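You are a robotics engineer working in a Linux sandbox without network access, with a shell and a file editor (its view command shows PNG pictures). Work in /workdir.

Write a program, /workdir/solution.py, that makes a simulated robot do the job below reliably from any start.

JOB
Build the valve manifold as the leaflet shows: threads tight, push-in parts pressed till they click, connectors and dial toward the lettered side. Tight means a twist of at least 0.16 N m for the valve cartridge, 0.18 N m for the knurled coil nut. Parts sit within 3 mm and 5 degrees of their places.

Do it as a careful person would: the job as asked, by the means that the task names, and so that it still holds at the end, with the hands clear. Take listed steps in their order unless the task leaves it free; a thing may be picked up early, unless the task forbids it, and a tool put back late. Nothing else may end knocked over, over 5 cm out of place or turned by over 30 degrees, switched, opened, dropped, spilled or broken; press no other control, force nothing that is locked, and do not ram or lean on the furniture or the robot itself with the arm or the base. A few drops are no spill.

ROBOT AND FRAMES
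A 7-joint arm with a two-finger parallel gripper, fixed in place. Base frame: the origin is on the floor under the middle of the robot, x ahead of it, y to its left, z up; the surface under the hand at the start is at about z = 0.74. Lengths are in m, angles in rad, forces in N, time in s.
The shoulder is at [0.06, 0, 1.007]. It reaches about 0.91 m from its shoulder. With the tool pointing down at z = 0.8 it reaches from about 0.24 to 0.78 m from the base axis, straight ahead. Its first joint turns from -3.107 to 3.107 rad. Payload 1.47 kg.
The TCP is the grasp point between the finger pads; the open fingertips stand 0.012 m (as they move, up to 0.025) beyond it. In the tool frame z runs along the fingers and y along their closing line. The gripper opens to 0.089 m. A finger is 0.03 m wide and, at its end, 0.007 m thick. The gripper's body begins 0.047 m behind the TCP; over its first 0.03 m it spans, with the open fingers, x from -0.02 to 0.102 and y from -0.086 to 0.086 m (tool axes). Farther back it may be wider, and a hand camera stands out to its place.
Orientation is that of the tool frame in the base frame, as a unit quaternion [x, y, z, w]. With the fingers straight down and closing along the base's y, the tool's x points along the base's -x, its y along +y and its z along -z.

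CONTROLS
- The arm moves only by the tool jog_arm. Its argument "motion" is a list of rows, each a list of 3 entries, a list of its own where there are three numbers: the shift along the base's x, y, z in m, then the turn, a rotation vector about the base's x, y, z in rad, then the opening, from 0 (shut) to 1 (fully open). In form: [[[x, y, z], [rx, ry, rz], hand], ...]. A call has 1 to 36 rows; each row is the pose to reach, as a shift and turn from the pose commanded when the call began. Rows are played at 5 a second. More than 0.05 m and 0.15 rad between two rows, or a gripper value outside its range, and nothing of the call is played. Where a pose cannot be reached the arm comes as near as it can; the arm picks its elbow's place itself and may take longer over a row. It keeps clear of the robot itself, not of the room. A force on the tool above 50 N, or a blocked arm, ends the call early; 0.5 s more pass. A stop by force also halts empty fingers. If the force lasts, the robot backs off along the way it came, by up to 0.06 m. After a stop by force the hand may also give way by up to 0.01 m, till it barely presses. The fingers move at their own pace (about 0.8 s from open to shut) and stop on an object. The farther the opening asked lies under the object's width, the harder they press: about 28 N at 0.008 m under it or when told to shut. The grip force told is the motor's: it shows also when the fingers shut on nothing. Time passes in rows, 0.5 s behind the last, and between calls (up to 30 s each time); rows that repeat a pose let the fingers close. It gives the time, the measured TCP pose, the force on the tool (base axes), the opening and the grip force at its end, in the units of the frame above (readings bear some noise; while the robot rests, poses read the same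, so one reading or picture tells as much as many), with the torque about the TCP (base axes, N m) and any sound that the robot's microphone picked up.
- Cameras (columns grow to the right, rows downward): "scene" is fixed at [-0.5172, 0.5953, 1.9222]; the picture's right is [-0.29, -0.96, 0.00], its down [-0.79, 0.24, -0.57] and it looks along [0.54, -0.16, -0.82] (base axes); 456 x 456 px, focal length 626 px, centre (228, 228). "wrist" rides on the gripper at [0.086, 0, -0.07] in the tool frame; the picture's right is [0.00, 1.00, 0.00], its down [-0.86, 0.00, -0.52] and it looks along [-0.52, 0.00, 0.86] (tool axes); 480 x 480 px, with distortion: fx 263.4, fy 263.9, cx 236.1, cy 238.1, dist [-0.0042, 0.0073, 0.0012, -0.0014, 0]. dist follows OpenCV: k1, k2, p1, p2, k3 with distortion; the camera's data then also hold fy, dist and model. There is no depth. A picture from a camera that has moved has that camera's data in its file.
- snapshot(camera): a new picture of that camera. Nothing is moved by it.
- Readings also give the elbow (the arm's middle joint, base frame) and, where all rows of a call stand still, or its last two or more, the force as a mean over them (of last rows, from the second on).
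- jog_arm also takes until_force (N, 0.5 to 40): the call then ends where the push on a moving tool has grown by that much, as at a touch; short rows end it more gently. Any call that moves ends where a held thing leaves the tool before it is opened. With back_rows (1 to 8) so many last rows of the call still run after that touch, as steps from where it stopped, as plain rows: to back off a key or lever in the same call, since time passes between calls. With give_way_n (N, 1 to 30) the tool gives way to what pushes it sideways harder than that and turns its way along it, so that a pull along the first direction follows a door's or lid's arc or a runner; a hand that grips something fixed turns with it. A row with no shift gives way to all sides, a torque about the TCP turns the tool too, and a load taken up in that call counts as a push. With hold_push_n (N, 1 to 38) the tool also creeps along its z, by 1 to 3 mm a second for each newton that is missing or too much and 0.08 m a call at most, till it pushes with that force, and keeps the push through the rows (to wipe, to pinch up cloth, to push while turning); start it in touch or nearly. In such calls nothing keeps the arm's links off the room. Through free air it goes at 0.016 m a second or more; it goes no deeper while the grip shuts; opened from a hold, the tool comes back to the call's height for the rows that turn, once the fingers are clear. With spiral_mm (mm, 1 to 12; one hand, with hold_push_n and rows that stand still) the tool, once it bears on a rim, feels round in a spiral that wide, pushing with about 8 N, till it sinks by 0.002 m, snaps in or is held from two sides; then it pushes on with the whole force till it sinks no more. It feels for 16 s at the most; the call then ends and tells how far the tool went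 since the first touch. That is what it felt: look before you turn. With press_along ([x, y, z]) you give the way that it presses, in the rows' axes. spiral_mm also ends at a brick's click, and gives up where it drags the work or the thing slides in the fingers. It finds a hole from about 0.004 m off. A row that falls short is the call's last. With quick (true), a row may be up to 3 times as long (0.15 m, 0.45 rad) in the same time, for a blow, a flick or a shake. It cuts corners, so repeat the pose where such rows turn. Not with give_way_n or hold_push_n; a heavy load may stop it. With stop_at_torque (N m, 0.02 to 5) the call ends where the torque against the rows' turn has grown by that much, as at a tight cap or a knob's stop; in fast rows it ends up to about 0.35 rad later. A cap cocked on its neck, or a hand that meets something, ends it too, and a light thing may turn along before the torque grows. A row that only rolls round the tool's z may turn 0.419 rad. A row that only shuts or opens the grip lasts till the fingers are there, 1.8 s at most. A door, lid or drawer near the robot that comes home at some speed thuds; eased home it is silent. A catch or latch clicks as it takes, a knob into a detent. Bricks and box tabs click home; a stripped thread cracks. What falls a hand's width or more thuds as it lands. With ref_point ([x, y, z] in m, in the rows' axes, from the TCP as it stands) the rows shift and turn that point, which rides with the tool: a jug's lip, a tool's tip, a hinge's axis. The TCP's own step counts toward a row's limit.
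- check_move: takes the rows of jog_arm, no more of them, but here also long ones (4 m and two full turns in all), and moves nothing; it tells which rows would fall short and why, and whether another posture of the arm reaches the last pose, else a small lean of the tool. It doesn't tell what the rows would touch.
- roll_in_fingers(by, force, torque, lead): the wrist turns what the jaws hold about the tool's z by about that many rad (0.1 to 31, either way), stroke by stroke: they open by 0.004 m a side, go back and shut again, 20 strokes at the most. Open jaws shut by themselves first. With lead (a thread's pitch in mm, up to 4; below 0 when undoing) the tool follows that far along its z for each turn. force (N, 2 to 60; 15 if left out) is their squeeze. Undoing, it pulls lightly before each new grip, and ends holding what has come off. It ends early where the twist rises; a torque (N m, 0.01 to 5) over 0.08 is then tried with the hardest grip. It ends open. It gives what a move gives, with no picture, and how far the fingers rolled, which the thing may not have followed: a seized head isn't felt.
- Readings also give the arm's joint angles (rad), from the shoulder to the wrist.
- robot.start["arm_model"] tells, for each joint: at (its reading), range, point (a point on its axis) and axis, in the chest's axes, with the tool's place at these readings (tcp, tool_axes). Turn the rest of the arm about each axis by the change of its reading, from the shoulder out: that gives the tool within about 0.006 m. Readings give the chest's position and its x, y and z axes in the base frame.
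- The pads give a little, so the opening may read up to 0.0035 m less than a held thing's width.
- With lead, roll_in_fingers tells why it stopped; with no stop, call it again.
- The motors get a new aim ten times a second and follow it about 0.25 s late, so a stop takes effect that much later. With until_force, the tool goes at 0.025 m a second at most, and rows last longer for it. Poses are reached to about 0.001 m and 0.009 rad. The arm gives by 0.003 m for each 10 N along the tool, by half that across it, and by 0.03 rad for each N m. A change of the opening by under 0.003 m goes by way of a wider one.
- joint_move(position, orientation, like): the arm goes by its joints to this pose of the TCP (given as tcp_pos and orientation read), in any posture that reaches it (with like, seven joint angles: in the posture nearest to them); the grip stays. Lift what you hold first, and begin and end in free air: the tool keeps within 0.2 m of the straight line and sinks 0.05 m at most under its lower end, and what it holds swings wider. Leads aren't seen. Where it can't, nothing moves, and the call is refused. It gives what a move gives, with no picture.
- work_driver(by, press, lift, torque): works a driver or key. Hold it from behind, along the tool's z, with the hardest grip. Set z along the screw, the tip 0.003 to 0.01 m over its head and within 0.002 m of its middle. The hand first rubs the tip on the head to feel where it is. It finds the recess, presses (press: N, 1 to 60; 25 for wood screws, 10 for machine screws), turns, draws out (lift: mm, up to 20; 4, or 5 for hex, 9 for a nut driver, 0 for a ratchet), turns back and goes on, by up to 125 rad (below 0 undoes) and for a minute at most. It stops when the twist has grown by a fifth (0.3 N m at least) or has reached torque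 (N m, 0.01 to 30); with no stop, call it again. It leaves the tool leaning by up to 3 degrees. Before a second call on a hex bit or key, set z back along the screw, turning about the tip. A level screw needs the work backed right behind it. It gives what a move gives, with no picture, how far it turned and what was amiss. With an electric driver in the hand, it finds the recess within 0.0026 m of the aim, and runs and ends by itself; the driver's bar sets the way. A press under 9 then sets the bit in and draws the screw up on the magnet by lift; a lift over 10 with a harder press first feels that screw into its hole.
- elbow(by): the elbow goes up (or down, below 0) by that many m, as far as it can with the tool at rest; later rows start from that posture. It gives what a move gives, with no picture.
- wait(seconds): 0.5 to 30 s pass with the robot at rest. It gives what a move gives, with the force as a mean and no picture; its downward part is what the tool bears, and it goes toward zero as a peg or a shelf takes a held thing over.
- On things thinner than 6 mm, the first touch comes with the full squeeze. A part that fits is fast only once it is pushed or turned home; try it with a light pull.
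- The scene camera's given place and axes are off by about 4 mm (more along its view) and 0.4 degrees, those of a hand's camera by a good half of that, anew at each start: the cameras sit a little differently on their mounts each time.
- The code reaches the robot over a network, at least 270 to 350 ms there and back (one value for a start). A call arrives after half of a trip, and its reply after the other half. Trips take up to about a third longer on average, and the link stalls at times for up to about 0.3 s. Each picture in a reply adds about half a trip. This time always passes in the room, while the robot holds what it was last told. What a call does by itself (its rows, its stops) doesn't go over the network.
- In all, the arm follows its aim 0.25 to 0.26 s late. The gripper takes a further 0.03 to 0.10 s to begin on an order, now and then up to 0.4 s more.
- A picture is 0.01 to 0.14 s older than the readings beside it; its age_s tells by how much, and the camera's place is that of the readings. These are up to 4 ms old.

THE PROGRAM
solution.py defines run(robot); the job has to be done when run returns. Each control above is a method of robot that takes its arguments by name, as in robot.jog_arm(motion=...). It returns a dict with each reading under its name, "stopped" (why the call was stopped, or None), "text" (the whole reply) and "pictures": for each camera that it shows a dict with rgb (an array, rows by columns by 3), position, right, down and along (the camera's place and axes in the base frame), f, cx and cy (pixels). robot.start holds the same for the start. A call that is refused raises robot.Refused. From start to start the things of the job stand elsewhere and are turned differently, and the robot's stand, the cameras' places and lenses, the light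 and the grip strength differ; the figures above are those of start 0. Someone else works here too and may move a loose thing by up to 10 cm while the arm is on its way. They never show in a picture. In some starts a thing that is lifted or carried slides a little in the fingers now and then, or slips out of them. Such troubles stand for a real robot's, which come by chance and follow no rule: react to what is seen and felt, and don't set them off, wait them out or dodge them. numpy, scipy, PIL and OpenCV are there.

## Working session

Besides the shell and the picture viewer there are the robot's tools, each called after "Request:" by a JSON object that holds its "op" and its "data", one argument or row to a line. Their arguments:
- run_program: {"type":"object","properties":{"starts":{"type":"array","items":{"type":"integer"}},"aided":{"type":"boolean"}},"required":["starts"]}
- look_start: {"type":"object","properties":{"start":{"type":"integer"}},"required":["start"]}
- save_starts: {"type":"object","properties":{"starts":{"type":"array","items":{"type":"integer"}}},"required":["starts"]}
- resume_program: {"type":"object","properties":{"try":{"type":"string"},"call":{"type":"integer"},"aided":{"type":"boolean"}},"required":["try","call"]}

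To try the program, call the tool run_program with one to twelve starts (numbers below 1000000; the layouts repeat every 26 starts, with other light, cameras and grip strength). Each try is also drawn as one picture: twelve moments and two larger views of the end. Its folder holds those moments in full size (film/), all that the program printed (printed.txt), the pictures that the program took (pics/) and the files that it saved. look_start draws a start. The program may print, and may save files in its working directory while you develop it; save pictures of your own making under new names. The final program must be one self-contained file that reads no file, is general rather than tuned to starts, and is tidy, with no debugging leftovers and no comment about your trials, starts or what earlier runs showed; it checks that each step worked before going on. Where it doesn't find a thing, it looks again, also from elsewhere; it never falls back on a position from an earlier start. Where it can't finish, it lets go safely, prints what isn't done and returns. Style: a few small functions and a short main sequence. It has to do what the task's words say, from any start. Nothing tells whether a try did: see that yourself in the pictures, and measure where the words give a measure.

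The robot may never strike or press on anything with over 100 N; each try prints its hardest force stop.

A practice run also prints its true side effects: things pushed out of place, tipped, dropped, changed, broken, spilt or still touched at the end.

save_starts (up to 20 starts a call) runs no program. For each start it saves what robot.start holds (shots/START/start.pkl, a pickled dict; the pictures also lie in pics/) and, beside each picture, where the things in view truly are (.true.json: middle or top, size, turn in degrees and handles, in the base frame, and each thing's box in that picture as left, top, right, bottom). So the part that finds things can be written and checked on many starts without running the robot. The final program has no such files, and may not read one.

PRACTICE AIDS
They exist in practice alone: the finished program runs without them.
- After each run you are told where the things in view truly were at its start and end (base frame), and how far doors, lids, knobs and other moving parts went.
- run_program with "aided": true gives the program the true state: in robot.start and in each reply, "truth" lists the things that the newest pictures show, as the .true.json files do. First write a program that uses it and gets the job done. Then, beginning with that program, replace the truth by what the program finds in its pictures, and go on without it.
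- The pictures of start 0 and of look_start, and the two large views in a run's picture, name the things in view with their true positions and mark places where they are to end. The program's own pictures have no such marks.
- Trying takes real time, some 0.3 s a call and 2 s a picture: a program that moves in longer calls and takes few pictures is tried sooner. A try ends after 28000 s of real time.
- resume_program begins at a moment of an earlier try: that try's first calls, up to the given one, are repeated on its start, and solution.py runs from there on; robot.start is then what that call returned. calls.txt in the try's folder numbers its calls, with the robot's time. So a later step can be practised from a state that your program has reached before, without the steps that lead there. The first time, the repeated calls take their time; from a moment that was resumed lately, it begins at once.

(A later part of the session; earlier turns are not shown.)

```bash
cd /workdir; cat dev/d_sight.py
```

```text
# ---------------------------------------------------------------- finding things

# Each colour as a mixture of (share, three means, three spreads) of a pixel's
# log red/green, log blue/green and log green, taken relative to the bench around it.
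COLOURS = {
    BLUE: [(0.87, 0.00, 0.00, 0.00, 0.021, 0.015, 0.09), (0.10, -0.01, 0.00, -0.41, 0.034, 0.022, 0.20),
           (0.03, -0.02, 0.01, -0.85, 0.050, 0.035, 0.30)],
    RED: [(0.64, 1.18, -0.24, -0.50, 0.110, 0.040, 0.18), (0.36, 0.98, -0.15, -0.72, 0.210, 0.060, 0.40)],
    GREEN: [(0.70, -0.40, -0.59, 0.18, 0.130, 0.110, 0.12), (0.30, -0.63, -0.51, -0.65, 0.180, 0.130, 0.35)],
    BRASS: [(0.42, 0.30, -0.65, 0.01, 0.050, 0.150, 0.42), (0.39, 0.44, -1.10, 0.14, 0.040, 0.170, 0.35),
            (0.19, 0.13, -0.41, -0.41, 0.060, 0.140, 0.20)],
    GAUZE: [(0.40, 0.25, -0.43, -0.91, 0.090, 0.160, 0.30), (0.30, 0.59, -1.24, -1.33, 0.100, 0.340, 0.37),
            (0.30, 0.36, -0.75, -0.27, 0.070, 0.230, 0.35)],
    BLACK: [(0.60, 0.19, -0.16, -0.65, 0.032, 0.025, 0.28), (0.40, 0.07, -0.07, -1.25, 0.090, 0.080, 0.43)],
    GREY: [(0.56, 0.19, -0.17, 0.18, 0.028, 0.021, 0.22), (0.26, 0.13, -0.13, -0.30, 0.035, 0.028, 0.25),
           (0.18, 0.04, -0.06, -0.70, 0.044, 0.033, 0.28)],
    STEEL: [(0.58, 0.19, -0.17, 0.30, 0.040, 0.030, 0.35), (0.24, 0.09, -0.10, -0.53, 0.057, 0.043, 0.46),
            (0.18, 0.00, -0.02, -0.41, 0.043, 0.028, 0.17)],
    CREAM: [(0.70, 0.24, -0.22, 0.69, 0.025, 0.018, 0.18), (0.30, 0.20, -0.19, 0.20, 0.040, 0.030, 0.35)],
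    BAND: [(0.74, -0.26, 0.36, -0.81, 0.100, 0.085, 0.39), (0.26, -0.03, 0.08, -1.03, 0.100, 0.100, 0.42)],
    ORANGE: [(0.59, 0.29, -0.27, -0.35, 0.047, 0.049, 0.34), (0.41, 0.43, -0.44, -0.28, 0.061, 0.120, 0.29)],
}
# Fronts that the outline does not tell: the turn in doubt, the colours of the mark and of what is around it,
# the shade in which they differ, and by how much at least.
FRONTS = {"gauge": (np.pi, CREAM, BLACK, 2, 0.4), "connector": (np.pi / 2, ORANGE, GREY, 0, 0.04)}
FURNITURE = ("block", "rack", "leaflet")
PARTS = tuple(kind for kind in SHAPES if kind not in FURNITURE)


def log_shades(rgb):
    """Log red/green, log blue/green and log green of each pixel."""
    red, green, blue = np.log(np.maximum(cv2.GaussianBlur(rgb, (0, 0), 0.5), 0) + 8).transpose(2, 0, 1)
    return np.dstack([red - green, blue - green, green])


def bench_pixels(shades):
    return (shades[..., 0] < -0.2) & (shades[..., 1] > 0.03) & (shades[..., 2] > 3.7)


def colour_shades(rgb):
    """The shades of each pixel, less those of the bench around it."""
    shades = log_shades(rgb)
    bench = bench_pixels(shades)
    if bench.mean() < 0.01:
        raise Trouble("the bench is not in sight")
    bench &= (np.abs(shades - np.median(shades[bench], 0)) < (0.09, 0.06, 0.6)).all(2)
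    sums = cv2.resize(np.dstack([shades, bench]) * bench[..., None], (60, 60), interpolation=cv2.INTER_AREA)
    sums = cv2.GaussianBlur(sums, (0, 0), 3) + 0.01 * sums.mean((0, 1))
    return shades - cv2.resize(sums[..., :3] / sums[..., 3:], shades.shape[1::-1])


def colour_evidence(shades):
    """How strongly each pixel speaks for each colour, from 0 to 100."""
    layers = []
    for mixture in map(np.float32, COLOURS.values()):
        density = sum(part[0] / part[4:].prod() * np.exp(np.square(shades - part[1:4]) @ (-0.5 / part[4:] ** 2))
                      for part in mixture)
        layers.append(np.minimum(20 * np.log1p(density), 100).astype(np.int8))
    return np.dstack(layers)


def draw(canvas, rays, label, corner=0, step=1):
    """Fills the outline of these rays, which are points times a view's matrix."""
    rays = rays[rays[:, 2] > 0.01]
    if len(rays):
        outline = ((rays[:, :2] / rays[:, 2:] - corner) * (16 / step)).astype(np.int32)
        cv2.fillConvexPoly(canvas, cv2.convexHull(outline), label, shift=4)


class Sight(View):
    """A view with the evidence for each colour, wherever the hand is not in the way."""

    def __init__(self, picture, reply, mount):
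        super().__init__(picture, mount)
        self.shades = colour_shades(self.rgb)
        self.evidence = colour_evidence(self.shades)
        hand = np.zeros(self.rgb.shape[:2], np.uint8)
        for corners in apply(tool_pose(reply), box_corners(hand_boxes(reply["opening"])[:7])):
            draw(hand, (corners - self.eye) @ self.matrix, 1)
        self.evidence[cv2.dilate(hand, np.ones((7, 7))) > 0] = 0

    def kept_to(self, outline):
        """This sight, without all that is not seen against the bench with this outline."""
        inside = np.zeros(self.rgb.shape[:2], np.uint8)
        draw(inside, (outline - self.eye) @ self.matrix, 1)
        self.evidence[inside == 0] = 0
        return self


def bench_outline(sights, known):
    """Points along the edge of the bench, as far as these sights show it near the robot or it is known."""
    span = np.arange(-1.1, 1.1, 0.003)
    points = grid(pose(SHOULDER * [1, 1, 0] + UP * BENCH), span, span)
    blue = np.any([sight.sample(cv2.erode(sight.evidence[..., BLUE].astype(np.uint8), np.ones((3, 3))), points) > 90
                   for sight in sights], axis=0)
    _, labels, stats, _ = cv2.connectedComponentsWithStats(blue.astype(np.uint8))
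    bench = (labels == 1 + stats[1:, cv2.CC_STAT_AREA].argmax()).astype(np.uint8)
    if len(known):      # later looks come from beyond the edge too, and see the bench's blue sides
        bench = cv2.erode(bench, np.ones((15, 15)))
    points = np.vstack([known, points[bench > 0]])
    corners = points[ConvexHull(points[:, :2]).vertices]
    return np.linspace(corners, np.roll(corners, -1, axis=0), 50, endpoint=False).reshape(-1, 3)


class Patch:
    """A cut-out of a sight around a point. It tells how well a thing would fit in there among the known others."""

    def __init__(self, sight, others, point=None, radius=None):
        self.sight, size = sight, np.array(sight.rgb.shape[1::-1])
        self.corner, end, self.step = 0 * size, size, 1
        if point is not None:
            pixels = sight.pixels(box_corners([(point - radius, point + radius)])[0])
            self.corner, end = np.clip([pixels.min(0), pixels.max(0)], 0, size).astype(int)
            self.step = 1 + (end - self.corner).max() // 170
        evidence = sight.evidence[self.corner[1]:end[1]:self.step, self.corner[0]:end[0]:self.step].copy()
        self.seen = evidence.any(2)
        self.index = len(COLOURS) * np.arange(self.seen.size).reshape(self.seen.shape)
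        known = np.full(self.seen.shape, -1, np.int8)
        for other in others if self.seen.any() else ():
            labels = self.render(other)
            if labels.any():
                known = np.where(labels, np.maximum(known, evidence.take(self.index + labels)), known)
                if point is not None and other.hides(point, sight.eye):
                    self.seen &= labels == 0
        self.covered = known >= 0
        self.gain = (evidence - np.where(self.covered, known, evidence[..., BLUE])[..., None]) * self.seen[..., None]
        self.gain[..., BLUE] = 0

    def render(self, thing):
        """The thing's colour at each pixel."""
        canvas, shape, rotation = np.zeros(self.seen.shape, np.uint8), thing.shape, thing.frame[:3, :3]
        eye = (self.sight.eye - thing.frame[:3, 3]) @ rotation
        matrix = rotation.T @ self.sight.matrix
        for index in np.argsort(-np.square(shape.middles - eye).sum(1)):
            colour, corners, *marks = shape.solids[index]
            draw(canvas, (corners - eye) @ matrix, colour, self.corner, self.step)
            for colour, corners in marks:
                flat = np.ptp(corners, axis=0).argmin()
                if (eye - corners[0])[flat] * (corners[0] - shape.middles[index])[flat] > 0:
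                    draw(canvas, (corners - eye) @ matrix, colour, self.corner, self.step)
        return canvas


def patches_at(sights, others, point, radius):
    return [patch for patch in (Patch(sight, others, point, radius) for sight in sights) if patch.seen.any()]


def score(thing, patches):
    return sum(patch.gain.take(patch.index + patch.render(thing)).sum() * patch.step ** 2 for patch in patches)


def quality(thing, patches):
    """The mean gain over the thing's pixels: above 30 or so where it is there, below 0 where it is not."""
    area = sum(np.count_nonzero(patch.render(thing) * patch.seen) * patch.step ** 2 for patch in patches)
    return score(thing, patches) / max(area, 40)


def settle(thing, patches, step, last_step):
    """Shifts and turns the thing to where the patches show it best; gives its score too."""
    best = score(thing, patches)
    while step >= last_step:
        before = best
        for move in np.vstack([np.eye(3), -np.eye(3)]) @ spin(-UP * yaw_of(thing.frame)) * step:
            trial = thing.nudged(move * [1, 1, 0], 1.5 * move[2] / thing.shape.radius)
            if (value := score(trial, patches)) > best:
                best, thing = value, trial
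        step /= 1 if best > before else 2
    return best, thing


def refit(thing, sights, others, step=0.002):
    """The thing where these sights show it best, or None if they do not show it about there."""
    patches = patches_at(sights, others, thing.middle, thing.shape.radius + 2 * step)
    thing = settle(thing, patches, step, 0.0002)[1]
    return thing if quality(thing, patches) > 22 else None


def faced(thing, sights):
    """The thing, turned about its own axis if that brings its dial or stripe to where the sights show it."""
    def contrast(trial, sight):
        labels, shade = Patch(sight, []).render(trial) * sight.evidence.any(2), sight.shades[..., channel]
        return (shade[labels == mark] - np.median(shade[labels == ground]) - least).sum() if ground in labels else 0

    if thing is None or thing.kind not in FRONTS:
        return thing
    turn, mark, ground, channel, least = FRONTS[thing.kind]
    return max(thing, Thing(thing.kind, thing.frame @ flat_pose(0, 0, 0, turn)),
               key=lambda trial: sum(contrast(trial, sight) for sight in sights))


def identify(sight, pixel, sights, others, kinds, level):
    """The thing of one of these kinds that best explains what is seen around this pixel, if any does."""
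    def first(pairs, count):
        return sorted(pairs, key=lambda pair: -pair[0])[:count]

    point, radius = sight.on_plane(pixel, level + 0.015), 1.3 * max(SHAPES[kind].radius for kind in kinds) + 0.005
    patches, guesses = patches_at([sight], others, point, radius), []
    for kind in kinds:
        for rest in SHAPES[kind].rests:
            place = sight.on_plane(pixel, min(resting(kind, rest, 0, 0, 0, level).middle[2], level + 0.025))
            thing = resting(kind, rest, *place[:2], 0, level)
            turned = [thing.nudged(0, yaw) for yaw in np.arange(12) * np.pi / 6]
            guesses += first([(score(thing, patches), thing) for thing in turned], 2)
    guesses = [settle(thing, patches, thing.shape.radius / 5, thing.shape.radius / 11)
               for _, thing in first(guesses, 30)]
    patches = patches_at(sights, others, point, radius)
    guesses = [settle(thing, patches, thing.shape.radius / 8, 0.001)
               for _, thing in first([(score(thing, patches), thing) for _, thing in guesses], 8)]
    _, thing = max(guesses, key=lambda guess: guess[0] * (1 if guess[1].upright else 0.95))
    return refit(thing, sights, others, thing.shape.radius / 12)


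def blobs(sight, known, least, support):
    """The spots of some least area on the support that no known thing accounts for, as (pixels, middle pixel)."""
    patch, taken = Patch(sight, known), Patch(sight, [thing for thing in known if thing is not support]).covered
    if support:
        taken |= patch.render(support) == 0
    pitch = (sight.eye[2] - BENCH) / sight.lens[0, 0]
    strange = (patch.gain > 35).any(2) & (cv2.dilate(taken.astype(np.uint8), np.ones((5, 5))) == 0)
    strange = cv2.morphologyEx(strange.astype(np.uint8), cv2.MORPH_CLOSE, np.ones((3, 3)))
    strange = cv2.morphologyEx(strange, cv2.MORPH_OPEN, np.ones((1 + round(0.004 / pitch),) * 2))
    _, _, stats, middles = cv2.connectedComponentsWithStats(strange)
    return [(area, pixel) for area, pixel in zip(stats[1:, cv2.CC_STAT_AREA], middles[1:]) if area * pitch ** 2 > least]


def discover(sights, known, kinds, around, within, least=6e-5, support=None):
    """The things of these kinds that account for the blobs near a place, on the bench or on a support."""
    found, tried, level = [], [], support.skin()[:, 2].max() if support else BENCH
    for _ in range(3):
        spots = [(*blob, sight) for sight in sights for blob in blobs(sight, known + found, least, support)]
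        count = len(found)
        for _, pixel, sight in sorted(spots, key=lambda spot: -spot[0]):
            point = sight.on_plane(pixel, level + 0.015)
            taken = any(distance(sight.pixels(thing.skin()), pixel).min() < 6 for thing in found[count:])
            fresh = all(distance(point, other) > 0.008 for other in tried)
            if distance(point[:2], around[:2]) < within and fresh and not taken:
                tried.append(point)
                found += filter(None, [identify(sight, pixel, sights, known + found, kinds, level)])
        if len(found) == count:
            break
    for _ in range(len(found)):
        thing = found.pop(0)
        found += filter(None, [faced(refit(thing, sights, known + found), sights)])
    return found
```

```bash
cd /workdir; cat dev/f_plan.py dev/g_cell.py
```

```text
# ---------------------------------------------------------------- planning grasps

TURNS = np.arange(24) * np.pi / 12
ROUND = np.array([heading(turn) for turn in TURNS])
ALONG_X, ALONG_Y, ALONG_Z = ROUND[::12], ROUND[6::12], np.array([UP, -UP])

# Where a part can be held: the two ends of the line that the pads meet, the width (all in mm) and the
# directions in which the fingers can close. A part is fitted by its first grip.
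GRIPS = {
    "strainer": [((0, 0, 4), (0, 0, 18), 16.4, ROUND), ((0, 0, 0), (0, 0, 9), 16.4, ROUND)],
    "poppet": [((0, 0, 7), (0, 0, 22), 13.6, ROUND), ((0, 0, 0), (0, 0, 10), 13.6, ROUND)],
    "cartridge": [((0, 0, 31), (0, 0, 58), 14, ROUND), ((0, 0, 17), (0, 0, 29), 30, ROUND),
                  ((-3, 0, 0), (3, 0, 76), 76, ALONG_Z), ((0, 0, 2), (0, 0, 16), 18, ROUND)],
    "bung": [((0, 0, 10), (0, 0, 24), 20.8, ROUND), ((0, 0, 0), (0, 0, 9), 15.5, ROUND)],
    "stopper": [((0, 0, 9), (0, 0, 23), 18.8, ROUND), ((0, 0, 0), (0, 0, 9), 12.5, ROUND)],
    "coil": [((0, 0, 18), (0, 0, 40), 38, ROUND), ((0, -10, 0), (0, 10, 40), 40, ALONG_Z)],
    "nut": [((0, 0, 1), (0, 0, 15), 28, ROUND), ((0, 0, 0), (0, 0, 14), 28, ROUND)],
    "connector": [((0, 0, 6), (0, 0, 26), 26, ALONG_Y), ((0, 0, 6), (0, 0, 26), 26, ALONG_X),
                  ((0, 0, 6), (0, 0, 26), 36, ROUND)],
    "gauge": [((-10, 0, 44), (10, 0, 44), 42, ALONG_Y), ((0, 0, 34), (0, 0, 58), 21, ALONG_X),
              ((-4, 0, 0), (4, 0, 66), 66, ALONG_Z)],
}
LEANS = (0, 0.2, -0.2, 0.4, -0.44, -0.52, -0.6, 0.6, 0.8, 0.97, 1.05, 1.13)
ON_HEAD, ON_SIDE = spin([0, np.pi, 0]), [spin([0, np.pi / 2, 0]) @ spin(UP * turn) for turn in TURNS[6:19]]

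Plan = namedtuple("Plan", "thing grasp width opening goal")


def grasps(thing, step=None):
    """Ways to hold the thing, or for a step those by which it can be fitted.

    Each is a tool pose at the middle of the grip, the grip's width, the shifts from that pose at which the
    pads have enough of the thing, and the cost of each shift.
    """
    for rank, (start, end, width, closings) in enumerate(GRIPS[thing.kind][:1 if step else None]):
        line, width = apply(thing.frame, np.linspace(start, end, 15) / 1000), width / 1000
        middle = line.mean(0)
        if step:
            offsets = [0] if step.torque else np.arange(-9, 10, 3), [(start[2] + end[2]) / 2 - 1000 * step.tips]
        else:
            offsets = np.arange(-9, 10, 3), np.arange(-3, 20, 1.5)
        across, depth = np.reshape(np.meshgrid(*offsets), (2, -1)) / 1000
        shifts = np.c_[across, 0 * depth, depth - tip_reach(width)]
        for closing in closings @ thing.frame[:3, :3].T:
            yaw = np.arctan2(closing[0], -closing[1])
            for lean in LEANS[:1 if step else None] if abs(closing[2]) < 0.17 else ():
                axes = hand_axes(yaw, lean)
                x, _, z = ((line - middle) @ axes).T[..., None]
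                holds = (np.clip((depth - z) / 0.005, 0, 1) * (np.abs(across - x) < 0.014)).mean(0)
                costs = (rank + abs(lean) + 0.1 * abs(wrap(yaw - bearing(middle))) + 60 * np.abs(across)
                         + 10 * depth - 3 * holds)
                yield pose(middle, axes), width, shifts[holds > 0.3], costs[holds > 0.3]


def clear(points, tool, boxes, shifts=np.zeros((1, 3)), margin=0.0):
    """For each shift of the tool along its own axes, whether its boxes are clear of the bench and the points."""
    lowest = (box_corners(boxes) @ tool[2, :3]).min() + tool[2, 3]
    free = lowest + shifts @ tool[2, :3] > BENCH + 0.0015
    local = (points - tool[:3, 3]) @ tool[:3, :3]
    local = local[np.abs(local[:, 1]) < boxes[:, 1, 1].max()]
    for low, high in boxes + [[-margin, 0, 0], [margin, 0, 0]]:
        if free.any():
            near = local[((local > low + shifts.min(0)) & (local < high + shifts.max(0))).all(1), None] - shifts[free]
            free[free] = ~((near > low) & (near < high)).all(2).any(0)
    return free


class Planner:
    """Finds poses in which the hand is in reach and clear of the bench and of these things."""

    def __init__(self, arm, things):
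        self.arm, self.reached = arm, {}
        self.tree = cKDTree(np.vstack([thing.skin() for thing in things]))

    def around(self, tool):
        """The points of the things that the hand may meet at about this pose."""
        lists = self.tree.query_ball_point(apply(tool, [(0, 0, -0.03), (0, 0, -0.21)]), 0.16)
        return self.tree.data[lists[0] + lists[1]]

    def in_reach(self, tool):
        """Whether the arm can travel to this pose."""
        key = tuple(np.round(tool[:3] / (0.05, 0.05, 0.05, 0.01)).ravel())
        if key not in self.reached:
            stages = [tool, lifted(tool), drawn_in(tool)]
            postures = list(itertools.takewhile(lambda angles: angles is not None, map(self.arm.posture, stages)))
            boxes = hand_boxes(0.04) + [[-0.01], [0.01]]
            self.reached[key] = (len(postures) == 3 and np.abs(np.diff(postures, axis=0)[:, 4::2]).max() < 0.7
                                 and reach_of(apply(stages[2], (0, 0, -0.25))) < 0.66
                                 and all(clear(self.around(at), at, boxes) for at in np.linspace(*stages[1:], 4)))
        return self.reached[key]

    def move(self, thing, goals, step=None, plays=(0.006, 0.003)):
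        """A plan to bring the thing to one of these poses, with as much play round the fingers as can be had."""
        carries, own = np.reshape(goals, (-1, 4, 4)) @ np.linalg.inv(thing.frame), thing.skin()
        for play in plays:
            options = []
            for grasp, width, shifts, costs in grasps(thing, step):
                tools, boxes = carries @ grasp, hand_boxes(width + 0.003, play)
                fair = np.flatnonzero((np.abs(tools[:, 2, 1]) < 0.05) & (tools[:, 2, 2] < -0.4))
                if not len(fair) or not len(shifts):
                    continue
                if (free := clear(np.vstack([own, self.around(grasp)]), grasp, boxes, shifts, 0.6 * play)).any():
                    fair = sorted(fair, key=lambda i: -tools[i, :3, 0] @ heading(bearing(tools[i, :3, 3])))
                    options.append((costs[free], shifts[free], grasp, width, boxes, fair))
            for costs, shifts, grasp, width, boxes, fair in sorted(options, key=lambda option: option[0].min()):
                for index in fair if self.in_reach(grasp @ pose(shifts[costs.argmin()])) else ():
                    tool = carries[index] @ grasp
                    if not clear(own[:0], tool, boxes, shifts).any():
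                        break
                    free = clear(self.around(tool), tool, boxes, shifts, 0.6 * play)
                    shift = pose(shifts[np.where(free, costs, np.inf).argmin()])
                    if free.any() and self.in_reach(tool @ shift) and self.in_reach(grasp @ shift):
                        return Plan(thing, grasp @ shift, width, width + 0.003 + 2 * play, goals[index])
        return None

    def free_spots(self, outline, near, radius):
        """Roomy places well inside the bench and in easy reach, the best first."""
        span = np.arange(-0.6, 0.6, 0.02)
        spots = grid(pose(SHOULDER * [1, 1, 0]), span, span).reshape(-1, 3)[:, :2]
        edges = ConvexHull(outline[:, :2]).equations
        spots = spots[((spots @ edges[:, :2].T + edges[:, 2]).max(1) < -0.07)
                      & (np.abs(distance(spots, SHOULDER[:2]) - 0.47) < 0.13)]
        room = cKDTree(self.tree.data[:, :2]).query(spots)[0] - radius
        chosen = []
        for index in np.argsort(0.05 * distance(spots, near[:2]) - np.minimum(room, 0.08)):
            if room[index] > 0.02 and all(distance(spots[index], spot) > 0.07 for spot in chosen):
                chosen.append(spots[index])
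        return chosen[:8]

    def rearrange(self, thing, outline):
        """A plan to stand the thing up at a free spot, or else to put it down so that this comes nearer."""
        def poses(rests, spots, level=BENCH):
            yaws = TURNS[4:21:2] if thing.upright else TURNS[::2]     # what stands ends with its front not outward
            return [resting(kind, rest, *spot, bearing(spot) + yaw, level).frame
                    for spot in spots for rest in rests for yaw in yaws]

        def turn_up(part, spots, **how):
            return self.move(part, poses(ON_SIDE if on_head else [np.eye(3)], spots, low), **how)

        kind, on_head = thing.kind, thing.frame[2, 2] < -0.8
        spots = self.free_spots(outline, thing.middle, thing.shape.radius)
        # Slanted fingers cannot take the smallest parts quite down to the bench.
        low = BENCH + 0.0025 * (kind in ("strainer", "poppet") and not thing.upright)
        plan = turn_up(thing, spots)
        for spot in () if plan or thing.upright else spots:
            beds = poses([ON_HEAD if on_head else thing.frame[:3, :3]], [spot])
            if plan := self.move(thing, [bed for bed in beds if turn_up(Thing(kind, bed), [spot], plays=[0.009])]):
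                break
        return plan

    def drag(self, thing):
        """Two poses of the shut fingers: on the thing's top, and drawn from there toward more room."""
        def room(way):
            gaps = [self.tree.query(skin + way * length)[0].min() for length in (0.005, 0.01, 0.02, 0.04)]
            return np.minimum(gaps, 0.03).sum() - 0.3 * abs(reach_of(top + way * 0.04) - 0.5)

        skin = thing.skin()
        top = skin[skin[:, 2] > skin[:, 2].max() - 0.001].mean(0)
        shift = 0.04 * max(ROUND, key=room)
        for lean, turn in itertools.product(LEANS, TURNS):
            axes = hand_axes(bearing(top) + turn, lean)
            tools = [pose(point - axes[:, 2] * tip_reach(0), axes) for point in (top, top + shift)]
            if all(clear(self.around(tool), tool, hand_boxes(0, 0.002)) and self.in_reach(tool) for tool in tools):
                return tools
        raise Trouble(f"the fingers cannot get at the {thing.kind}")

    def look_pose(self, point, side):
        """A pose from which the hand camera has a close view of the point from about this side."""
        outward, boxes = bearing(point), hand_boxes(FULL_OPEN) + [[-0.015], [0.015]]
        for turn, away, lean in itertools.product((0, 0.4, -0.4), (0.11, 0.15, 0.2), (0, 0.25, 0.5, 0.75, -0.25)):
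            axes = spin(heading(outward - np.pi / 2) * lean) @ hand_axes(side + turn)
            tool = pose(point - away * axes[:, 2], axes)
            if self.in_reach(tool) and clear(self.around(tool), tool, boxes):
                return tool
        return None


# ---------------------------------------------------------------- knowing the bench

class Cell:
    """What is known of the bench and the things on it."""

    def __init__(self, arm):
        self.arm, self.mount = arm, np.zeros(6)
        self.outline, self.block, self.edges, self.held = np.zeros((0, 3)), None, None, None
        self.furniture, self.loose, self.fitted = [], [], []

    def things(self, *but):
        return [thing for thing in self.furniture + self.loose + self.fitted if thing not in but]

    def planner(self, *but):
        return Planner(self.arm, self.things(*but))

    def look(self, tool):
        self.arm.travel(tool)
        return Sight(self.arm.picture(), self.arm.reply, self.mount)

    def look_closely(self, tool):
        return self.look(tool).kept_to(self.outline)

    def look_over(self, point, yaw):
        """A sight with the fingers pointing down at this point, or at the nearest one in reach."""
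        for inward in sorted(np.arange(-0.1, 0.4, 0.02), key=abs):
            tool = pose(point - inward * heading(bearing(point)), hand_axes(yaw))
            if reach_of(tool[:3, 3]) < 0.6 and self.arm.posture(tool) is not None:
                return self.look(tool)
        raise Trouble("a place is out of reach")

    def look_at_block(self, block, turn=0.0):
        """A sight of the block's top, from over its far side if there is no turn."""
        return self.look_over(apply(block, (0, 0.031 - 0.045 * np.cos(turn), 0.15)), yaw_of(block) + np.pi / 2 + turn)

    def find_block(self):
        """The block's rough pose, from looks along the bench that begin at its middle."""
        scene = View(self.arm.picture("scene"))
        blue = scene.on_plane(np.argwhere(bench_pixels(log_shades(scene.rgb)))[:, ::-1], BENCH)
        middle = bearing(blue[distance(blue, SHOULDER) < 0.85].mean(0))
        for radius, turn in itertools.product((0.5, 0.59, 0.36), (0, 0.4, -0.4, 0.8, -0.8, 1.2, -1.2)):
            sight = self.look_over(around_robot(radius, middle + turn, 1.03), middle + turn)
            if (block := match_bores(dark_spots(sight))) is not None:
                return block
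        raise Trouble("the block is not found")

    def sweep(self, block, radius=None):
        """Sights of the whole bench, from along a line through the block or from an arc round the robot."""
        if radius is None:
            return [self.look_over(apply(block, (x, 0.02, 0.24)), yaw_of(block) + np.pi)
                    for x in np.linspace(-0.54, 0.45, 7)]
        turns = yaw_of(block) + np.pi / 2 + np.linspace(-1.0, 0.8, 8)
        return [self.look_over(around_robot(radius, turn, 1.03), turn - np.pi / 2) for turn in turns]

    def survey(self):
        """Measures the block's pose and the camera's mounting, and finds all things on the bench."""
        block = self.find_block()
        sights = [self.look_at_block(block, turn) for turn in (-np.pi / 2, 0, np.pi / 2)] + self.sweep(block)
        block, self.mount, error = calibrate(sights, block)
        if error > 0.4:
            raise Trouble("the views of the block do not agree")
        self.block, self.outline = Thing("block", block), bench_outline(sights[3:], self.outline)
        self.edges = edge_offsets(sights[1], block, 0.0025)[0]
        sights = [sight.kept_to(self.outline) for sight in sights]
        self.furniture = [self.block] + discover(sights, [self.block], ("rack", "leaflet"), SHOULDER, 1.0, least=0.006)
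        self.loose = discover(sights, self.furniture, PARTS, SHOULDER, 0.95)

    def follow_block(self):
        """Looks where the block is now, and takes the fitted parts along; gives the move that it has made."""
        start = self.block.frame
        for _ in range(3):
            sight = self.look_at_block(self.block.frame).kept_to(self.outline)
            frame = follow_edges(sight, self.block.frame, self.edges)
            block = refit(self.block, [sight], self.furniture[1:], 0.032) if frame is None else Thing("block", frame)
            if block is None:
                raise Trouble("the block is not found")
            move = block.frame @ np.linalg.inv(self.block.frame)
            self.fitted = [Thing(thing.kind, move @ thing.frame) for thing in self.fitted]
            self.block = self.furniture[0] = block
            if frame is not None:
                break
        return self.block.frame @ np.linalg.inv(start)

    def add(self, found, former):
        """Notes loose things. A nut's ends look alike, so it is taken to lie the same way round as formerly."""
        for thing in found:
            nuts = [old for old in former if old.kind == thing.kind == "nut"]
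            old = min(nuts, key=lambda nut: distance(nut.middle, thing.middle), default=thing)
            reverse = distance(old.middle, thing.middle) < 0.06 and old.frame[:3, 2] @ thing.frame[:3, 2] < -0.5
            self.loose.append(thing.turned_over() if reverse else thing)

    def search(self, radius=None):
        """Looks the bench over anew, and the tops of the block and the rack."""
        sights = self.sweep(self.block.frame, radius)
        self.outline, self.loose, former = bench_outline(sights, self.outline), [], self.loose
        sights = [sight.kept_to(self.outline) for sight in sights]
        for support in [None] + [thing for thing in self.furniture if thing.kind != "leaflet"]:
            self.add(discover(sights, self.things(), PARTS, SHOULDER, 0.95, support=support), former)

    def inspect(self, thing):
        """Renews what is known around a loose thing by close looks from two sides; gives those sights."""
        planner, level = self.planner(), thing.skin()[:, 2].min()
        walls = np.vstack([other.skin() for other in self.furniture if other.kind != "leaflet"])
        x, y, _ = thing.middle - walls[distance(walls, thing.middle).argmin()]
        tools = [planner.look_pose(thing.middle, np.arctan2(y, x) + turn) for turn in (-0.8, 0.8)]
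        sights = [self.look_closely(tool) for tool in tools if tool is not None]
        for index, other in enumerate(self.loose):
            if distance(other.middle, thing.middle) < 0.15:
                self.loose[index] = other is not thing and refit(other, sights, self.things(other)) or other
        self.loose.remove(thing)
        support = next((other for other in self.furniture if abs(other.skin()[:, 2].max() - level) < 0.003), None)
        self.add(discover(sights, self.things(), PARTS, thing.middle, 0.13, support=support), [thing])
        return sights

    def find(self, kind):
        """A loose part of this kind that has just been seen from close by, and the sights of it."""
        searches = [0.59, 0.44, 0.3, None]
        for _ in range(12):
            while not (parts := [thing for thing in self.loose if thing.kind == kind]):
                if not searches:
                    raise DeadEnd(f"no {kind} is found")
                self.search(searches.pop(0))
            guess = min(parts, key=lambda part: distance(part.middle, self.block.middle) + (not part.upright))
            sights = self.inspect(guess)
            for part in self.loose:
                if part.kind == kind and part not in parts and distance(part.middle, guess.middle) < 0.015:
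                    return part, sights
        raise Trouble(f"no {kind} is seen well")
```

```bash
cd /workdir; cat dev/h_job.py
```

```text
# ---------------------------------------------------------------- handling parts

def close_on(arm, plan):
    """Shuts the fingers on a part; one that wedges askew reads too wide, and is gripped anew with the hand turned."""
    for turn in (0.12, -0.24, 0.12):
        if (width := arm.grip(0)) < plan.width + 0.0014:
            return width
        arm.grip(plan.opening)
        arm.jog(pose(arm.aim[:3, 3], spin(UP * turn) @ arm.aim[:3, :3]), rest=1)
    raise Trouble("the part does not sit square in the fingers")


def pick(cell, plan, sights):
    """Takes a part by the plan; what the cell notes as held has the grasp as it came out."""
    arm, thing = cell.arm, plan.thing
    arm.grip(plan.opening)
    sight, others = cell.look_closely(moved(plan.grasp, UP * 0.06)), cell.things(thing)
    seen = refit(thing, [sight], others)
    if not seen or distance(seen.middle, thing.middle) > 0.004:
        raise Trouble("the part is no longer where it was")
    grasp = moved(plan.grasp, (refit(thing, sights + [sight], others, 0.0008) or seen).middle - thing.middle)
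    if arm.feel_to(grasp) > 0.003:
        raise Trouble("something is in the way of the fingers")
    width = close_on(arm, plan)
    error = (arm.tool[:3, 3] - grasp[:3, 3]) @ grasp[:3, :3] * [1, 0, 1]     # the fingers centre it along their y
    if width < 0.68 * plan.width or arm.feel_to(moved(grasp, UP * 0.015), force=12) < -0.005:
        arm.grip(plan.opening)
        raise Trouble("the part does not come with the fingers")
    arm.load, cell.held = width, plan._replace(grasp=plan.grasp @ pose(error))
    cell.loose.remove(thing)


def tool_for(cell, frame):
    """The tool's pose that brings the held part into this one."""
    return frame @ np.linalg.inv(cell.held.thing.frame) @ cell.held.grasp


def put_down(cell, frame):
    """Sets the held part down on the bench in this pose."""
    arm, tool = cell.arm, tool_for(cell, frame)
    arm.travel(moved(tool, UP * 0.06))
    arm.feel_to(moved(tool, -UP * 0.001), force=3)
    arm.grip(cell.held.opening)
    cell.loose.append(Thing(cell.held.thing.kind, frame))
    arm.rise(0.06)


def drag(cell, part):
    """Draws a part out of a tight place, with the shut fingertips resting on it."""
    arm, (start, end) = cell.arm, cell.planner(part).drag(part)
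    arm.travel(moved(start, UP * 0.05))
    arm.grip(0)
    arm.feel_to(moved(start, -UP * 0.004), force=2)
    arm.jog(moved(arm.aim, (end - start)[:3, 3]), 0.004, hold_push_n=3, press_along=(-UP).tolist())
    arm.rise(0.05)


def make_ready(cell, part, sights):
    """Stands the part up at a free spot; if the fingers cannot get at it, moves a neighbour or drags the part out."""
    near = [thing for thing in cell.loose if distance(thing.middle, part.middle) < 0.1]
    for thing in sorted(near, key=lambda other: distance(other.middle, part.middle)):
        if plan := cell.planner(thing).rearrange(thing, cell.outline):
            pick(cell, plan, sights)
            return put_down(cell, plan.goal)
        if thing is part and not cell.planner(*near).rearrange(part, cell.outline):
            break
    drag(cell, part)


def fetch(cell, step, seats):
    """Takes a part so that it can be brought to one of the seats."""
    for _ in range(6):
        part, sights = cell.find(step.kind)
        if part.upright and (plan := cell.planner(part).move(part, seats, step)):
            return pick(cell, plan, sights)
        make_ready(cell, part, sights)
    raise Trouble(f"no {step.kind} can be taken")


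# ---------------------------------------------------------------- fitting parts

def feel_in(arm, step, seat):
    """Lowers the held part lightly into its place, going on from where a rim leads it; feels round where it sticks."""
    near = moved(seat, UP * (step.mouth - step.seat + 0.004))
    arm.clicked, spirals = False, [3, 4]
    arm.feel_to(near, force=4)
    arm.feel_to(moved(seat, (near - arm.tool)[:3, 3] * [1, 1, 0]), force=4)
    while not arm.clicked and (left := arm.above(seat)) > step.slack:
        if arm.feel_to(pose(arm.tool[:3, 3] - UP * left, arm.aim[:3, :3]), 6, 0.002) > max(step.slack, left - 0.0007):
            if not spirals:
                raise Trouble(f"the {step.kind} does not go in")
            arm.jog(arm.aim, rest=3, hold_push_n=8, spiral_mm=spirals.pop(0))


def upright(tool):
    return hand_axes(yaw_of(tool) + np.pi)


def standing_proud(arm, part, push=0):
    """Touches or presses a fitted part's top with the shut fingers; tells how far it then stands too high."""
    top = pose((*part.frame[:2, 3], part.skin()[:, 2].max() + tip_reach(0)), upright(arm.aim))
    arm.rise(top[2, 3] + 0.02 - arm.aim[2, 3])
    arm.grip(0)
    arm.go(moved(top, UP * 0.015), rest=1)
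    if arm.feel_to(moved(top, -UP * 0.005), 3, 0.003) < 0.002:
        raise Trouble(f"the {part.kind} has fallen off")
    if push:
        arm.push(push)
    height = arm.above(top)
    arm.rise(0.03)
    return height


def drop_in(cell, step, part, seat):
    """Lets the part fall down its bore, and feels that it is gone."""
    arm = cell.arm
    arm.grip(cell.held.opening)
    arm.go(moved(seat, UP * 0.0035), rest=1)
    if (width := arm.grip(0)) > 0.005:
        arm.load = width
        raise Trouble(f"the {step.kind} sticks in the bore's mouth")


def press_home(cell, step, part, seat):
    """Pushes the part in till it clicks: in the grip if that holds firmly enough, or else on its top."""
    arm = cell.arm
    arm.load = 0.0
    if step.push and not arm.clicked:
        arm.push(step.push)
    arm.grip(cell.held.opening)
    arm.rise(0.02)
    heights = [standing_proud(arm, part, push) for push in (22, 30, 38) if not arm.clicked]
    if not arm.clicked and heights[-1] > 0.001:
        raise DeadEnd(f"the {step.kind} does not click home")


def tighten(arm, step, part):
    """Starts the thread and screws the part down by its hexagon or knurl; tells whether it is tight and down."""
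    arm.roll(6, 0.08)
    for _ in range(6):
        arm.grip(0.042)
        arm.go(pose(apply(part.frame, UP * (step.wrench + tip_reach(0.027))), upright(arm.aim)), step=0.01)
        why = arm.roll(25, step.torque)
        slip = re.search(r"about ([\d.]+) N m", why)
        if ("rose to the torque" in why or slip and float(slip[1]) >= 0.22) and standing_proud(arm, part) < 0.0015:
            return True
    return False


def screw_home(cell, step, part, seat):
    """Screws the part tight; if its thread does not take, lifts it off again."""
    arm = cell.arm
    if arm.above(seat) > 0.002:
        if tighten(arm, step, part):
            return
        arm.grip(0.042)
        arm.go(pose(seat[:3, 3], upright(arm.aim)), step=0.01)
        width = arm.grip(0)
        if width < 0.005 or arm.feel_to(moved(arm.aim, UP * 0.025), force=12) < -0.005:
            arm.grip(0.042)
            raise DeadEnd(f"the {step.kind} does not get tight")
        arm.load = width
    if step.kind == "nut":      # it takes from one end only
        cell.held = cell.held._replace(thing=cell.held.thing.turned_over())
    raise Trouble(f"the thread of the {step.kind} does not take")


def slide_on(cell, step, part, seat):
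    cell.arm.grip(cell.held.opening)


def square_up(cell, coil):
    """Turns a coil on its stem till it is square to the block, by gripping the flats of its terminal."""
    arm, tool = cell.arm, pose(apply(coil, (0.035, 0, 0.006 + tip_reach(0.028))), hand_axes(yaw_of(coil) + np.pi))
    arm.travel(moved(tool, UP * 0.06))
    arm.grip(0.046)
    width = arm.feel_to(tool) < 0.003 and arm.grip(0)
    arm.grip(0.046)
    if abs(width - 0.028) > 0.002:
        raise Trouble("the coil does not sit square")


# A step's heights are those of the part's foot over the block's top: where it first meets its place (mouth) and
# where it ends or is let go (seat). It is in once it is within slack of that. The fingertips stand at tips over
# the foot to carry the part, and at wrench to screw it.
Step = namedtuple("Step", "kind bores finish tips mouth seat slack yaws aside push torque wrench",
                  defaults=(TURNS, 0, 0, 0, 0))
FRONT = -np.pi / 2
STEPS = (
    Step("strainer", (5, 6), drop_in, 0.009, 0, -0.007, 0.002),
    Step("cartridge", (5, 6), screw_home, 0.032, 0, -0.016, 0.013, torque=0.4, wrench=0.0225),
    Step("poppet", (3, 4), drop_in, 0.011, 0, -0.009, 0.002),
    Step("bung", (3, 4), press_home, 0.0125, 0, -0.0098, 0.007),
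    Step("stopper", (0, 1, 2), press_home, 0.0115, 0, -0.009, 0.006, push=12),
    Step("coil", (5, 6), slide_on, 0.020, 0.060, 0.012, 0.018, [FRONT]),
    Step("nut", (5, 6), screw_home, 0.003, 0.060, 0.0525, 0.012, torque=0.3, wrench=0.007),
    Step("connector", (5, 6), press_home, 0.008, 0.042, 0.0325, 0.006, [FRONT, -FRONT], -0.0345, push=15),
    Step("gauge", (7,), press_home, 0.034, 0, -0.012, 0.008, [FRONT], push=15),
)


def fit(cell, step, bore):
    """Fetches a part and fits it at this bore."""
    arm, (x, y, _) = cell.arm, BORES[bore]
    if step.kind in ("nut", "connector"):
        cell.follow_block()
        square_up(cell, cell.block.frame @ flat_pose(x, y, 0.012, FRONT))
    fetch(cell, step, [cell.block.frame @ flat_pose(x, y + step.aside, step.seat, yaw) for yaw in step.yaws])
    part = Thing(step.kind, cell.follow_block() @ cell.held.goal)
    seat = tool_for(cell, part.frame)
    arm.travel(moved(seat, UP * (step.mouth - step.seat + 0.04)))
    feel_in(arm, step, seat)
    step.finish(cell, step, part, seat)
    if step.finish is not drop_in:
        cell.fitted.append(part)


def recover(cell):
    """Puts back what is held and looks the bench over."""
    if cell.arm.load:
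        put_down(cell, cell.held.thing.frame)
    if cell.furniture:
        cell.search()


def withdraw(cell):
    """Puts back what is held and takes the hand away."""
    if cell.arm.load:
        put_down(cell, cell.held.thing.frame)
    cell.arm.rise(max(0.0, 1.0 - cell.arm.aim[2, 3]))


def persist(cell, subject, action, *arguments):
    """Does the action, and tries it again after trouble; tells whether it got done."""
    for attempt in range(12):
        try:
            if attempt:
                recover(cell)
            action(cell, *arguments)
            return True
        except (Trouble, DeadEnd, cell.arm.robot.Refused) as trouble:
            print(f"Trouble with the {subject}: {trouble}.")
            if isinstance(trouble, DeadEnd):
                break
    return False


def run(robot):
    cell, to_do = Cell(Arm(robot)), [(step, bore) for step in STEPS for bore in step.bores]
    if persist(cell, "survey", Cell.survey):
        while to_do and persist(cell, to_do[0][0].kind, fit, *to_do[0]):
            to_do.pop(0)
    persist(cell, "withdrawal", withdraw)
    print("Not fitted: " + ", ".join(step.kind for step, _ in to_do) if to_do else "The manifold is built.")
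```

```bash
cd /workdir; cat dev/t37.py; echo ------; cat dev/t36.py; echo ------; cat dev/raw.py; echo -----; cat dev/t34.py; echo ----; cat dev/log.py; cat dev/lg.sh; ls; ls runs 2>/dev/null | tail -20
```

```text
exec(open('/workdir/dev/raw.py').read())
from multiprocessing import Pool
def one(run):
    old=[];new=[];ns=numbers(run);sh=[]
    for n in ns:
        s=log_shades(cv2.imread(f'runs/{run}/pics/{n:03d}_wrist.png')[...,::-1].astype(np.float32))[::3,::3]
        m=bench_pixels(s); b=np.where(m,s[...,1]-s[...,0],0); m2=b>max(np.quantile(b,.95)-.18,.2)
        old.append(np.median(s[m],0)); new.append(np.median(s[m2],0)); sh.append(m2.mean())
    old,new=np.array(old),np.array(new); ref=np.median(new,0); e=lambda a:np.abs(a-ref)[:,:2].max(1)
    return f'{run} ref {ref} old bad {(e(old)>.06).sum()} max {e(old).max():.2f} | new bad {[ns[i] for i in np.flatnonzero(e(new)>.06)][:5]} max {e(new).max():.2f} share min {min(sh):.2f} of {len(ns)}'
if __name__=='__main__':
    runs=sorted(os.path.basename(f) for a in sys.argv[1:] for f in glob.glob(f'runs/{a}*'))
    with Pool(2) as P:
        for m in P.imap(one,runs): print(m,flush=True)
------
exec(open('/workdir/dev/raw.py').read())
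run='029_start198'; c=surveyed(run); print(c.mount*1000,*map(desc,c.furniture))
c.fitted=[Thing(s.kind,c.block.frame@flat_pose(BORES[b][0],BORES[b][1]+s.aside,s.seat,s.yaws[0])) for s in STEPS[:7] for b in s.bores if s.finish is not drop_in]
c.loose=[t for t in c.loose if t.kind in('connector','gauge')]; print(*map(desc,c.loose))
S=[raw(run,n,.042,c.mount).kept_to(c.outline) for n in (1142,1146,1151)]
th=min(c.loose,key=lambda t:distance(t.middle[:2],(.42,.417))); oth=c.things(th)
th=refit(th,S[:2],oth); print(desc(th))
for s in S:
    P=patches_at([s],oth,th.middle,th.shape.radius+.004); t2=settle(th,P,.002,.0002)[1]
    print(desc(t2),'q',quality(th,P),quality(t2,P),'seen',P[0].seen.mean(), 'cover',P[0].covered.mean())
    lab=Patch(s,[]).render(th)
    for k in np.unique(lab)[1:]: print('   ',k,(lab==k).sum(),s.shades[lab==k].mean(0),s.evidence[lab==k][:,[k,BLUE]].mean(0))
cv2.imwrite('tmp/a.png',tile([outline_img(s,c.things()) for s in S],3))
pickle.dump((c.mount,c.outline,[(t.kind,t.frame) for t in oth],th.frame),open('tmp/w198.pkl','wb'))
------
exec(open('/workdir/dev/rec.py').read())
np.set_printoptions(precision=3,suppress=True,linewidth=200)
CAM=pose([.086,0,-.07],Rotation.from_matrix(np.transpose([[0,1,0],[-.857,0,-.515],[-.515,0,.857]])).as_matrix())
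def numbers(run): return sorted(int(os.path.basename(f).split('_')[0]) for f in glob.glob(f'runs/{run}/pics/*_wrist.png'))
def raw(run,n,opening=FULL_OPEN,mount=np.zeros(6)):
    f=f'runs/{run}/pics/{n:03d}_wrist'; p=json.load(open(f+'.json')); p['rgb']=cv2.imread(f+'.png')[...,::-1].copy()
    t=View(p).told@np.linalg.inv(CAM)
    return Sight(p,dict(tcp_pos=t[:3,3],orientation=Rotation.from_matrix(t[:3,:3]).as_quat(),opening=opening),mount)
def surveyed(run):
    ns=numbers(run)[1:]; k=next(i for i,n in enumerate(ns) if match_bores(dark_spots(raw(run,n))) is not None)
    sights=[raw(run,n) for n in ns[k+1:k+11]]; block=match_bores(dark_spots(sights[1]))
    cell=Cell(None); cell.find_block=lambda:block; it=iter(sights); cell.look_at_block=lambda *a:next(it); cell.sweep=lambda *a:list(it)
    cell.survey(); return cell
def desc(t): return t and '%s(%.4f %.4f %.3f yaw %.0f tilt %.0f)'%(t.kind,*t.middle,np.degrees(yaw_of(t.frame)),np.degrees(np.arccos(np.clip(t.frame[2,2],-1,1))))
-----
exec(open('/workdir/dev/rec.py').read())
from multiprocessing import Pool
def one(run):
    d=load(run); rs=[r for r in d['rec'] if r['step'] is None and r['camera']=='wrist' and 'find_block' not in r['who']][:10]
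    if len(rs)<10 or not rs[0]['truth']: return run+' skipped'
    sights=[sight(d,r,False) for r in rs]; block=match_bores(dark_spots(sights[1]))
    cell=Cell(None); cell.find_block=lambda:block; it=iter(sights); cell.look_at_block=lambda *a:next(it); cell.sweep=lambda *a:list(it)
    cell.survey(); T=[]
    for r in rs:
        for t in r['truth']:
            if t['name'].split()[-1] in KIND and all(distance(t['centre'],u['centre'])>.005 for u in T): T.append(t)
    e=ConvexHull(cell.outline[:,:2]).equations
    return run+' '+compare(cell.loose,T)+' edge %.3f'%min(-(e[:,:2]@t['centre'][:2]+e[:,2]).max() for t in T)+' '+' '.join(t.kind for t in cell.furniture)
if __name__=='__main__':
    runs=sorted(os.path.basename(os.path.dirname(f)) for a in sys.argv[1:] for f in glob.glob(f'runs/{a}*/rec.pkl'))
    with Pool(2) as P:
        for m in P.imap(one,runs): print(m[:260],flush=True)
----


import pickle, time, sys, traceback
SKIP=('stopped','text','clock','tcp_pos','orientation','ft_force','torque','opening','gripper_force','joint angles','elbow','chest position','chest axes','pictures','truth',"joints allow a turn about the tool's z of")
LOGF=open('log.txt','w'); REC=[]; STATE={}
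def L(*a): print(*a,file=LOGF,flush=True)
def callers(n=4,skip=2):
    f=sys._getframe(skip); names=[]
    while f and len(names)<n and f.f_code.co_name not in('run','<module>','persist'):
        if not f.f_code.co_name.startswith(('w_','<')): names.append(f.f_code.co_name)
        f=f.f_back
    return '<'.join(names)
def desc(t): return t and '%s(%.4f %.4f %.3f yaw %.0f tilt %.0f)'%(t.kind,*t.middle,np.degrees(yaw_of(t.frame)),np.degrees(np.arccos(np.clip(t.frame[2,2],-1,1))))
def wrapped(owner,name):
    def deco(w):
        old=owner[name] if isinstance(owner,dict) else getattr(owner,name)
        def w_new(*a,**k): return w(old,*a,**k)
        owner.__setitem__(name,w_new) if isinstance(owner,dict) else setattr(owner,name,w_new)
    return deco
G=globals()
@wrapped(Arm,'note')
def w_note(old,arm,l,goal=None):
    STATE['n']=STATE.get('n',0)+1
    extra={k:v for k,v in l.items() if k not in SKIP and not k.startswith(('stopped in','stops so'))}
    t=tool_pose(l); g=t if goal is None else goal; e=t[:3,3]-g[:3,3]; r=rotvec(t[:3,:3]@g[:3,:3].T)
    L('  #%d %6.1f'%(STATE['n'],l['clock']),callers(),l['tcp_pos'],'e','%.1f %.1f %.1f'%tuple(e*1000),'r %.0f %.0f %.0f'%tuple(r*1000),'F',extra.pop('mean force',l['ft_force']),'T',l['torque'],'w',l['opening'],l['gripper_force'],(l['stopped'] or '').split('; the commanded')[0],extra or '')
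    return old(arm,l,goal)
@wrapped(Arm,'picture')
def w_picture(old,arm,camera='wrist'):
    STATE['n']=STATE.get('n',0)+1
    r=arm.robot.snapshot(camera=camera); p=r['pictures'][camera]; c=STATE.get('cell')
    REC.append(dict(n=STATE['n'],who=callers(),camera=camera,pic={k:v for k,v in p.items() if k!='rgb'},reply={k:v for k,v in arm.reply.items() if k not in('pictures','truth')},truth=r.get('truth'),step=STATE.get('step'),hold=STATE.get('hold'),
        things=c and [(t.kind,t.frame) for t in c.things()]))
    STATE['truth']=r.get('truth'); L('  #%d picture'%STATE['n'],callers())
    return p
def versus(t):
    c=[u for u in STATE.get('truth') or [] if u['name'].endswith(t.kind)]
    if not c: return ''
    u=min(c,key=lambda u:distance(u['centre'],t.middle))
    return 'true %s yaw %s tilt %s err %.1f %.1f'%(u['centre'],u['yaw'],u['tilt'],*(1000*(t.middle-u['centre'])[:2]))
@wrapped(Cell,'survey')
def w_survey(old,cell):
    STATE['cell']=cell; t=time.process_time(); old(cell)
    L('SURVEY cpu %.0f'%(time.process_time()-t),(cell.mount*1000).round(1),*map(desc,cell.furniture))
    for t in cell.loose: L('    ',desc(t),versus(t))
    have=sorted(t.kind for t in cell.loose); want=sorted(s.kind for s in STEPS for b in s.bores)
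    if have!=want: print('survey differs',[k for k in set(have+want) if have.count(k)>want.count(k)],'lack',[k for k in set(have+want) if have.count(k)<want.count(k)])
@wrapped(Cell,'search')
def w_search(old,cell,*a):
    old(cell,*a); L('SEARCH',*map(desc,cell.loose))
@wrapped(Cell,'inspect')
def w_inspect(old,cell,thing):
    r=old(cell,thing); L('INSPECT',desc(thing),len(r),'->',*[desc(t)+' '+versus(t) for t in cell.loose if distance(t.middle,thing.middle)<.03]); return r
@wrapped(G,'calibrate')
def w_cal(old,*a):
    r=old(*a); L('CAL',r[0][:2,3],np.degrees(yaw_of(r[0])),r[2]); return r
@wrapped(G,'pick')
def w_pick(old,cell,plan,*a):
    L('PICK',desc(plan.thing),'width',plan.width,'play %.3f'%((plan.opening-plan.width-.003)/2),'lean %.2f'%np.arcsin(plan.grasp[2,0]),'to',desc(Thing(plan.thing.kind,plan.goal)))
    STATE['hold']=None; old(cell,plan,*a); STATE['hold']=tool_for(cell,np.eye(4))
@wrapped(G,'put_down')
def w_put(old,cell,frame):
    print('put',cell.held.thing.kind,'%.0f>%.0f'%(cell.held.thing.frame[2,2],frame[2,2]),STATE['n'],end='; '); L('PUT',desc(Thing(cell.held.thing.kind,frame))); return old(cell,frame)
@wrapped(Cell,'follow_block')
def w_follow(old,cell):
    b=cell.block.frame; r=old(cell); rel=np.linalg.inv(b)@cell.block.frame
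    L('BLOCK moved %.1f %.1f %.2f'%(*rel[:2,3]*1000,np.degrees(yaw_of(rel))),desc(cell.block),versus(cell.block)); return r
@wrapped(G,'feel_in')
def w_feel(old,arm,step,seat):
    arm.picture(); return old(arm,step,seat)
@wrapped(G,'drag')
def w_drag(old,cell,part):
    print('drag',desc(part),STATE['n']); L('DRAG',desc(part)); return old(cell,part)
@wrapped(G,'standing_proud')
def w_proud(old,*a,**k):
    r=old(*a,**k); L('PROUD %.1f'%(1000*r)); return r
@wrapped(G,'fit')
def w_fit(old,cell,step,bore):
    STATE['step']=(step.kind,bore); L('FIT',step.kind,bore); t=time.process_time()
    try: old(cell,step,bore)
    except Exception as e:
        L('TROUBLE',e); print(step.kind,bore,'#',STATE['n'],end=' '); raise
    L('DONE',step.kind,bore,'cpu %.1f'%(time.process_time()-t))
@wrapped(G,'run')
def w_run(old,robot):
    try: old(robot)
    finally:
        c=STATE.get('cell')
        pickle.dump(dict(rec=REC,mount=c and c.mount,outline=c and c.outline,model=robot.start['arm_model']),open('rec.pkl','wb'))
        import resource; print('clock',c and c.arm.reply['clock'],'calls',STATE.get('n'),'MB',resource.getrusage(0).ru_maxrss//1000,'cpu %.0f'%time.process_time())
#!/bin/bash
# lg.sh run from to
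awk -v a=$2 -v b=$3 '/^  #/{n=substr($1,2)+0} n>=a&&n<=b' /workdir/runs/$1/log.txt | sed -e 's/ r [-0-9]* [-0-9]* [-0-9]* F/ F/; s/T \[[^]]*\] //; s/the force on the tool changed by as much as was asked/FORCE/; s/stopped in row/row/; s/jog<//; s/go<through<//' | cut -c1-${4:-210}
dev
pics
runs
shots
solution.py
start0
tmp
026_start144
026_start145
027_start147
027_start148
027_start149
027_start150
028_start151
028_start152
028_start153
028_start155
029_start177
029_start178
029_start179
029_start181
029_start182
029_start184
029_start185
029_start189
029_start191
029_start198
```

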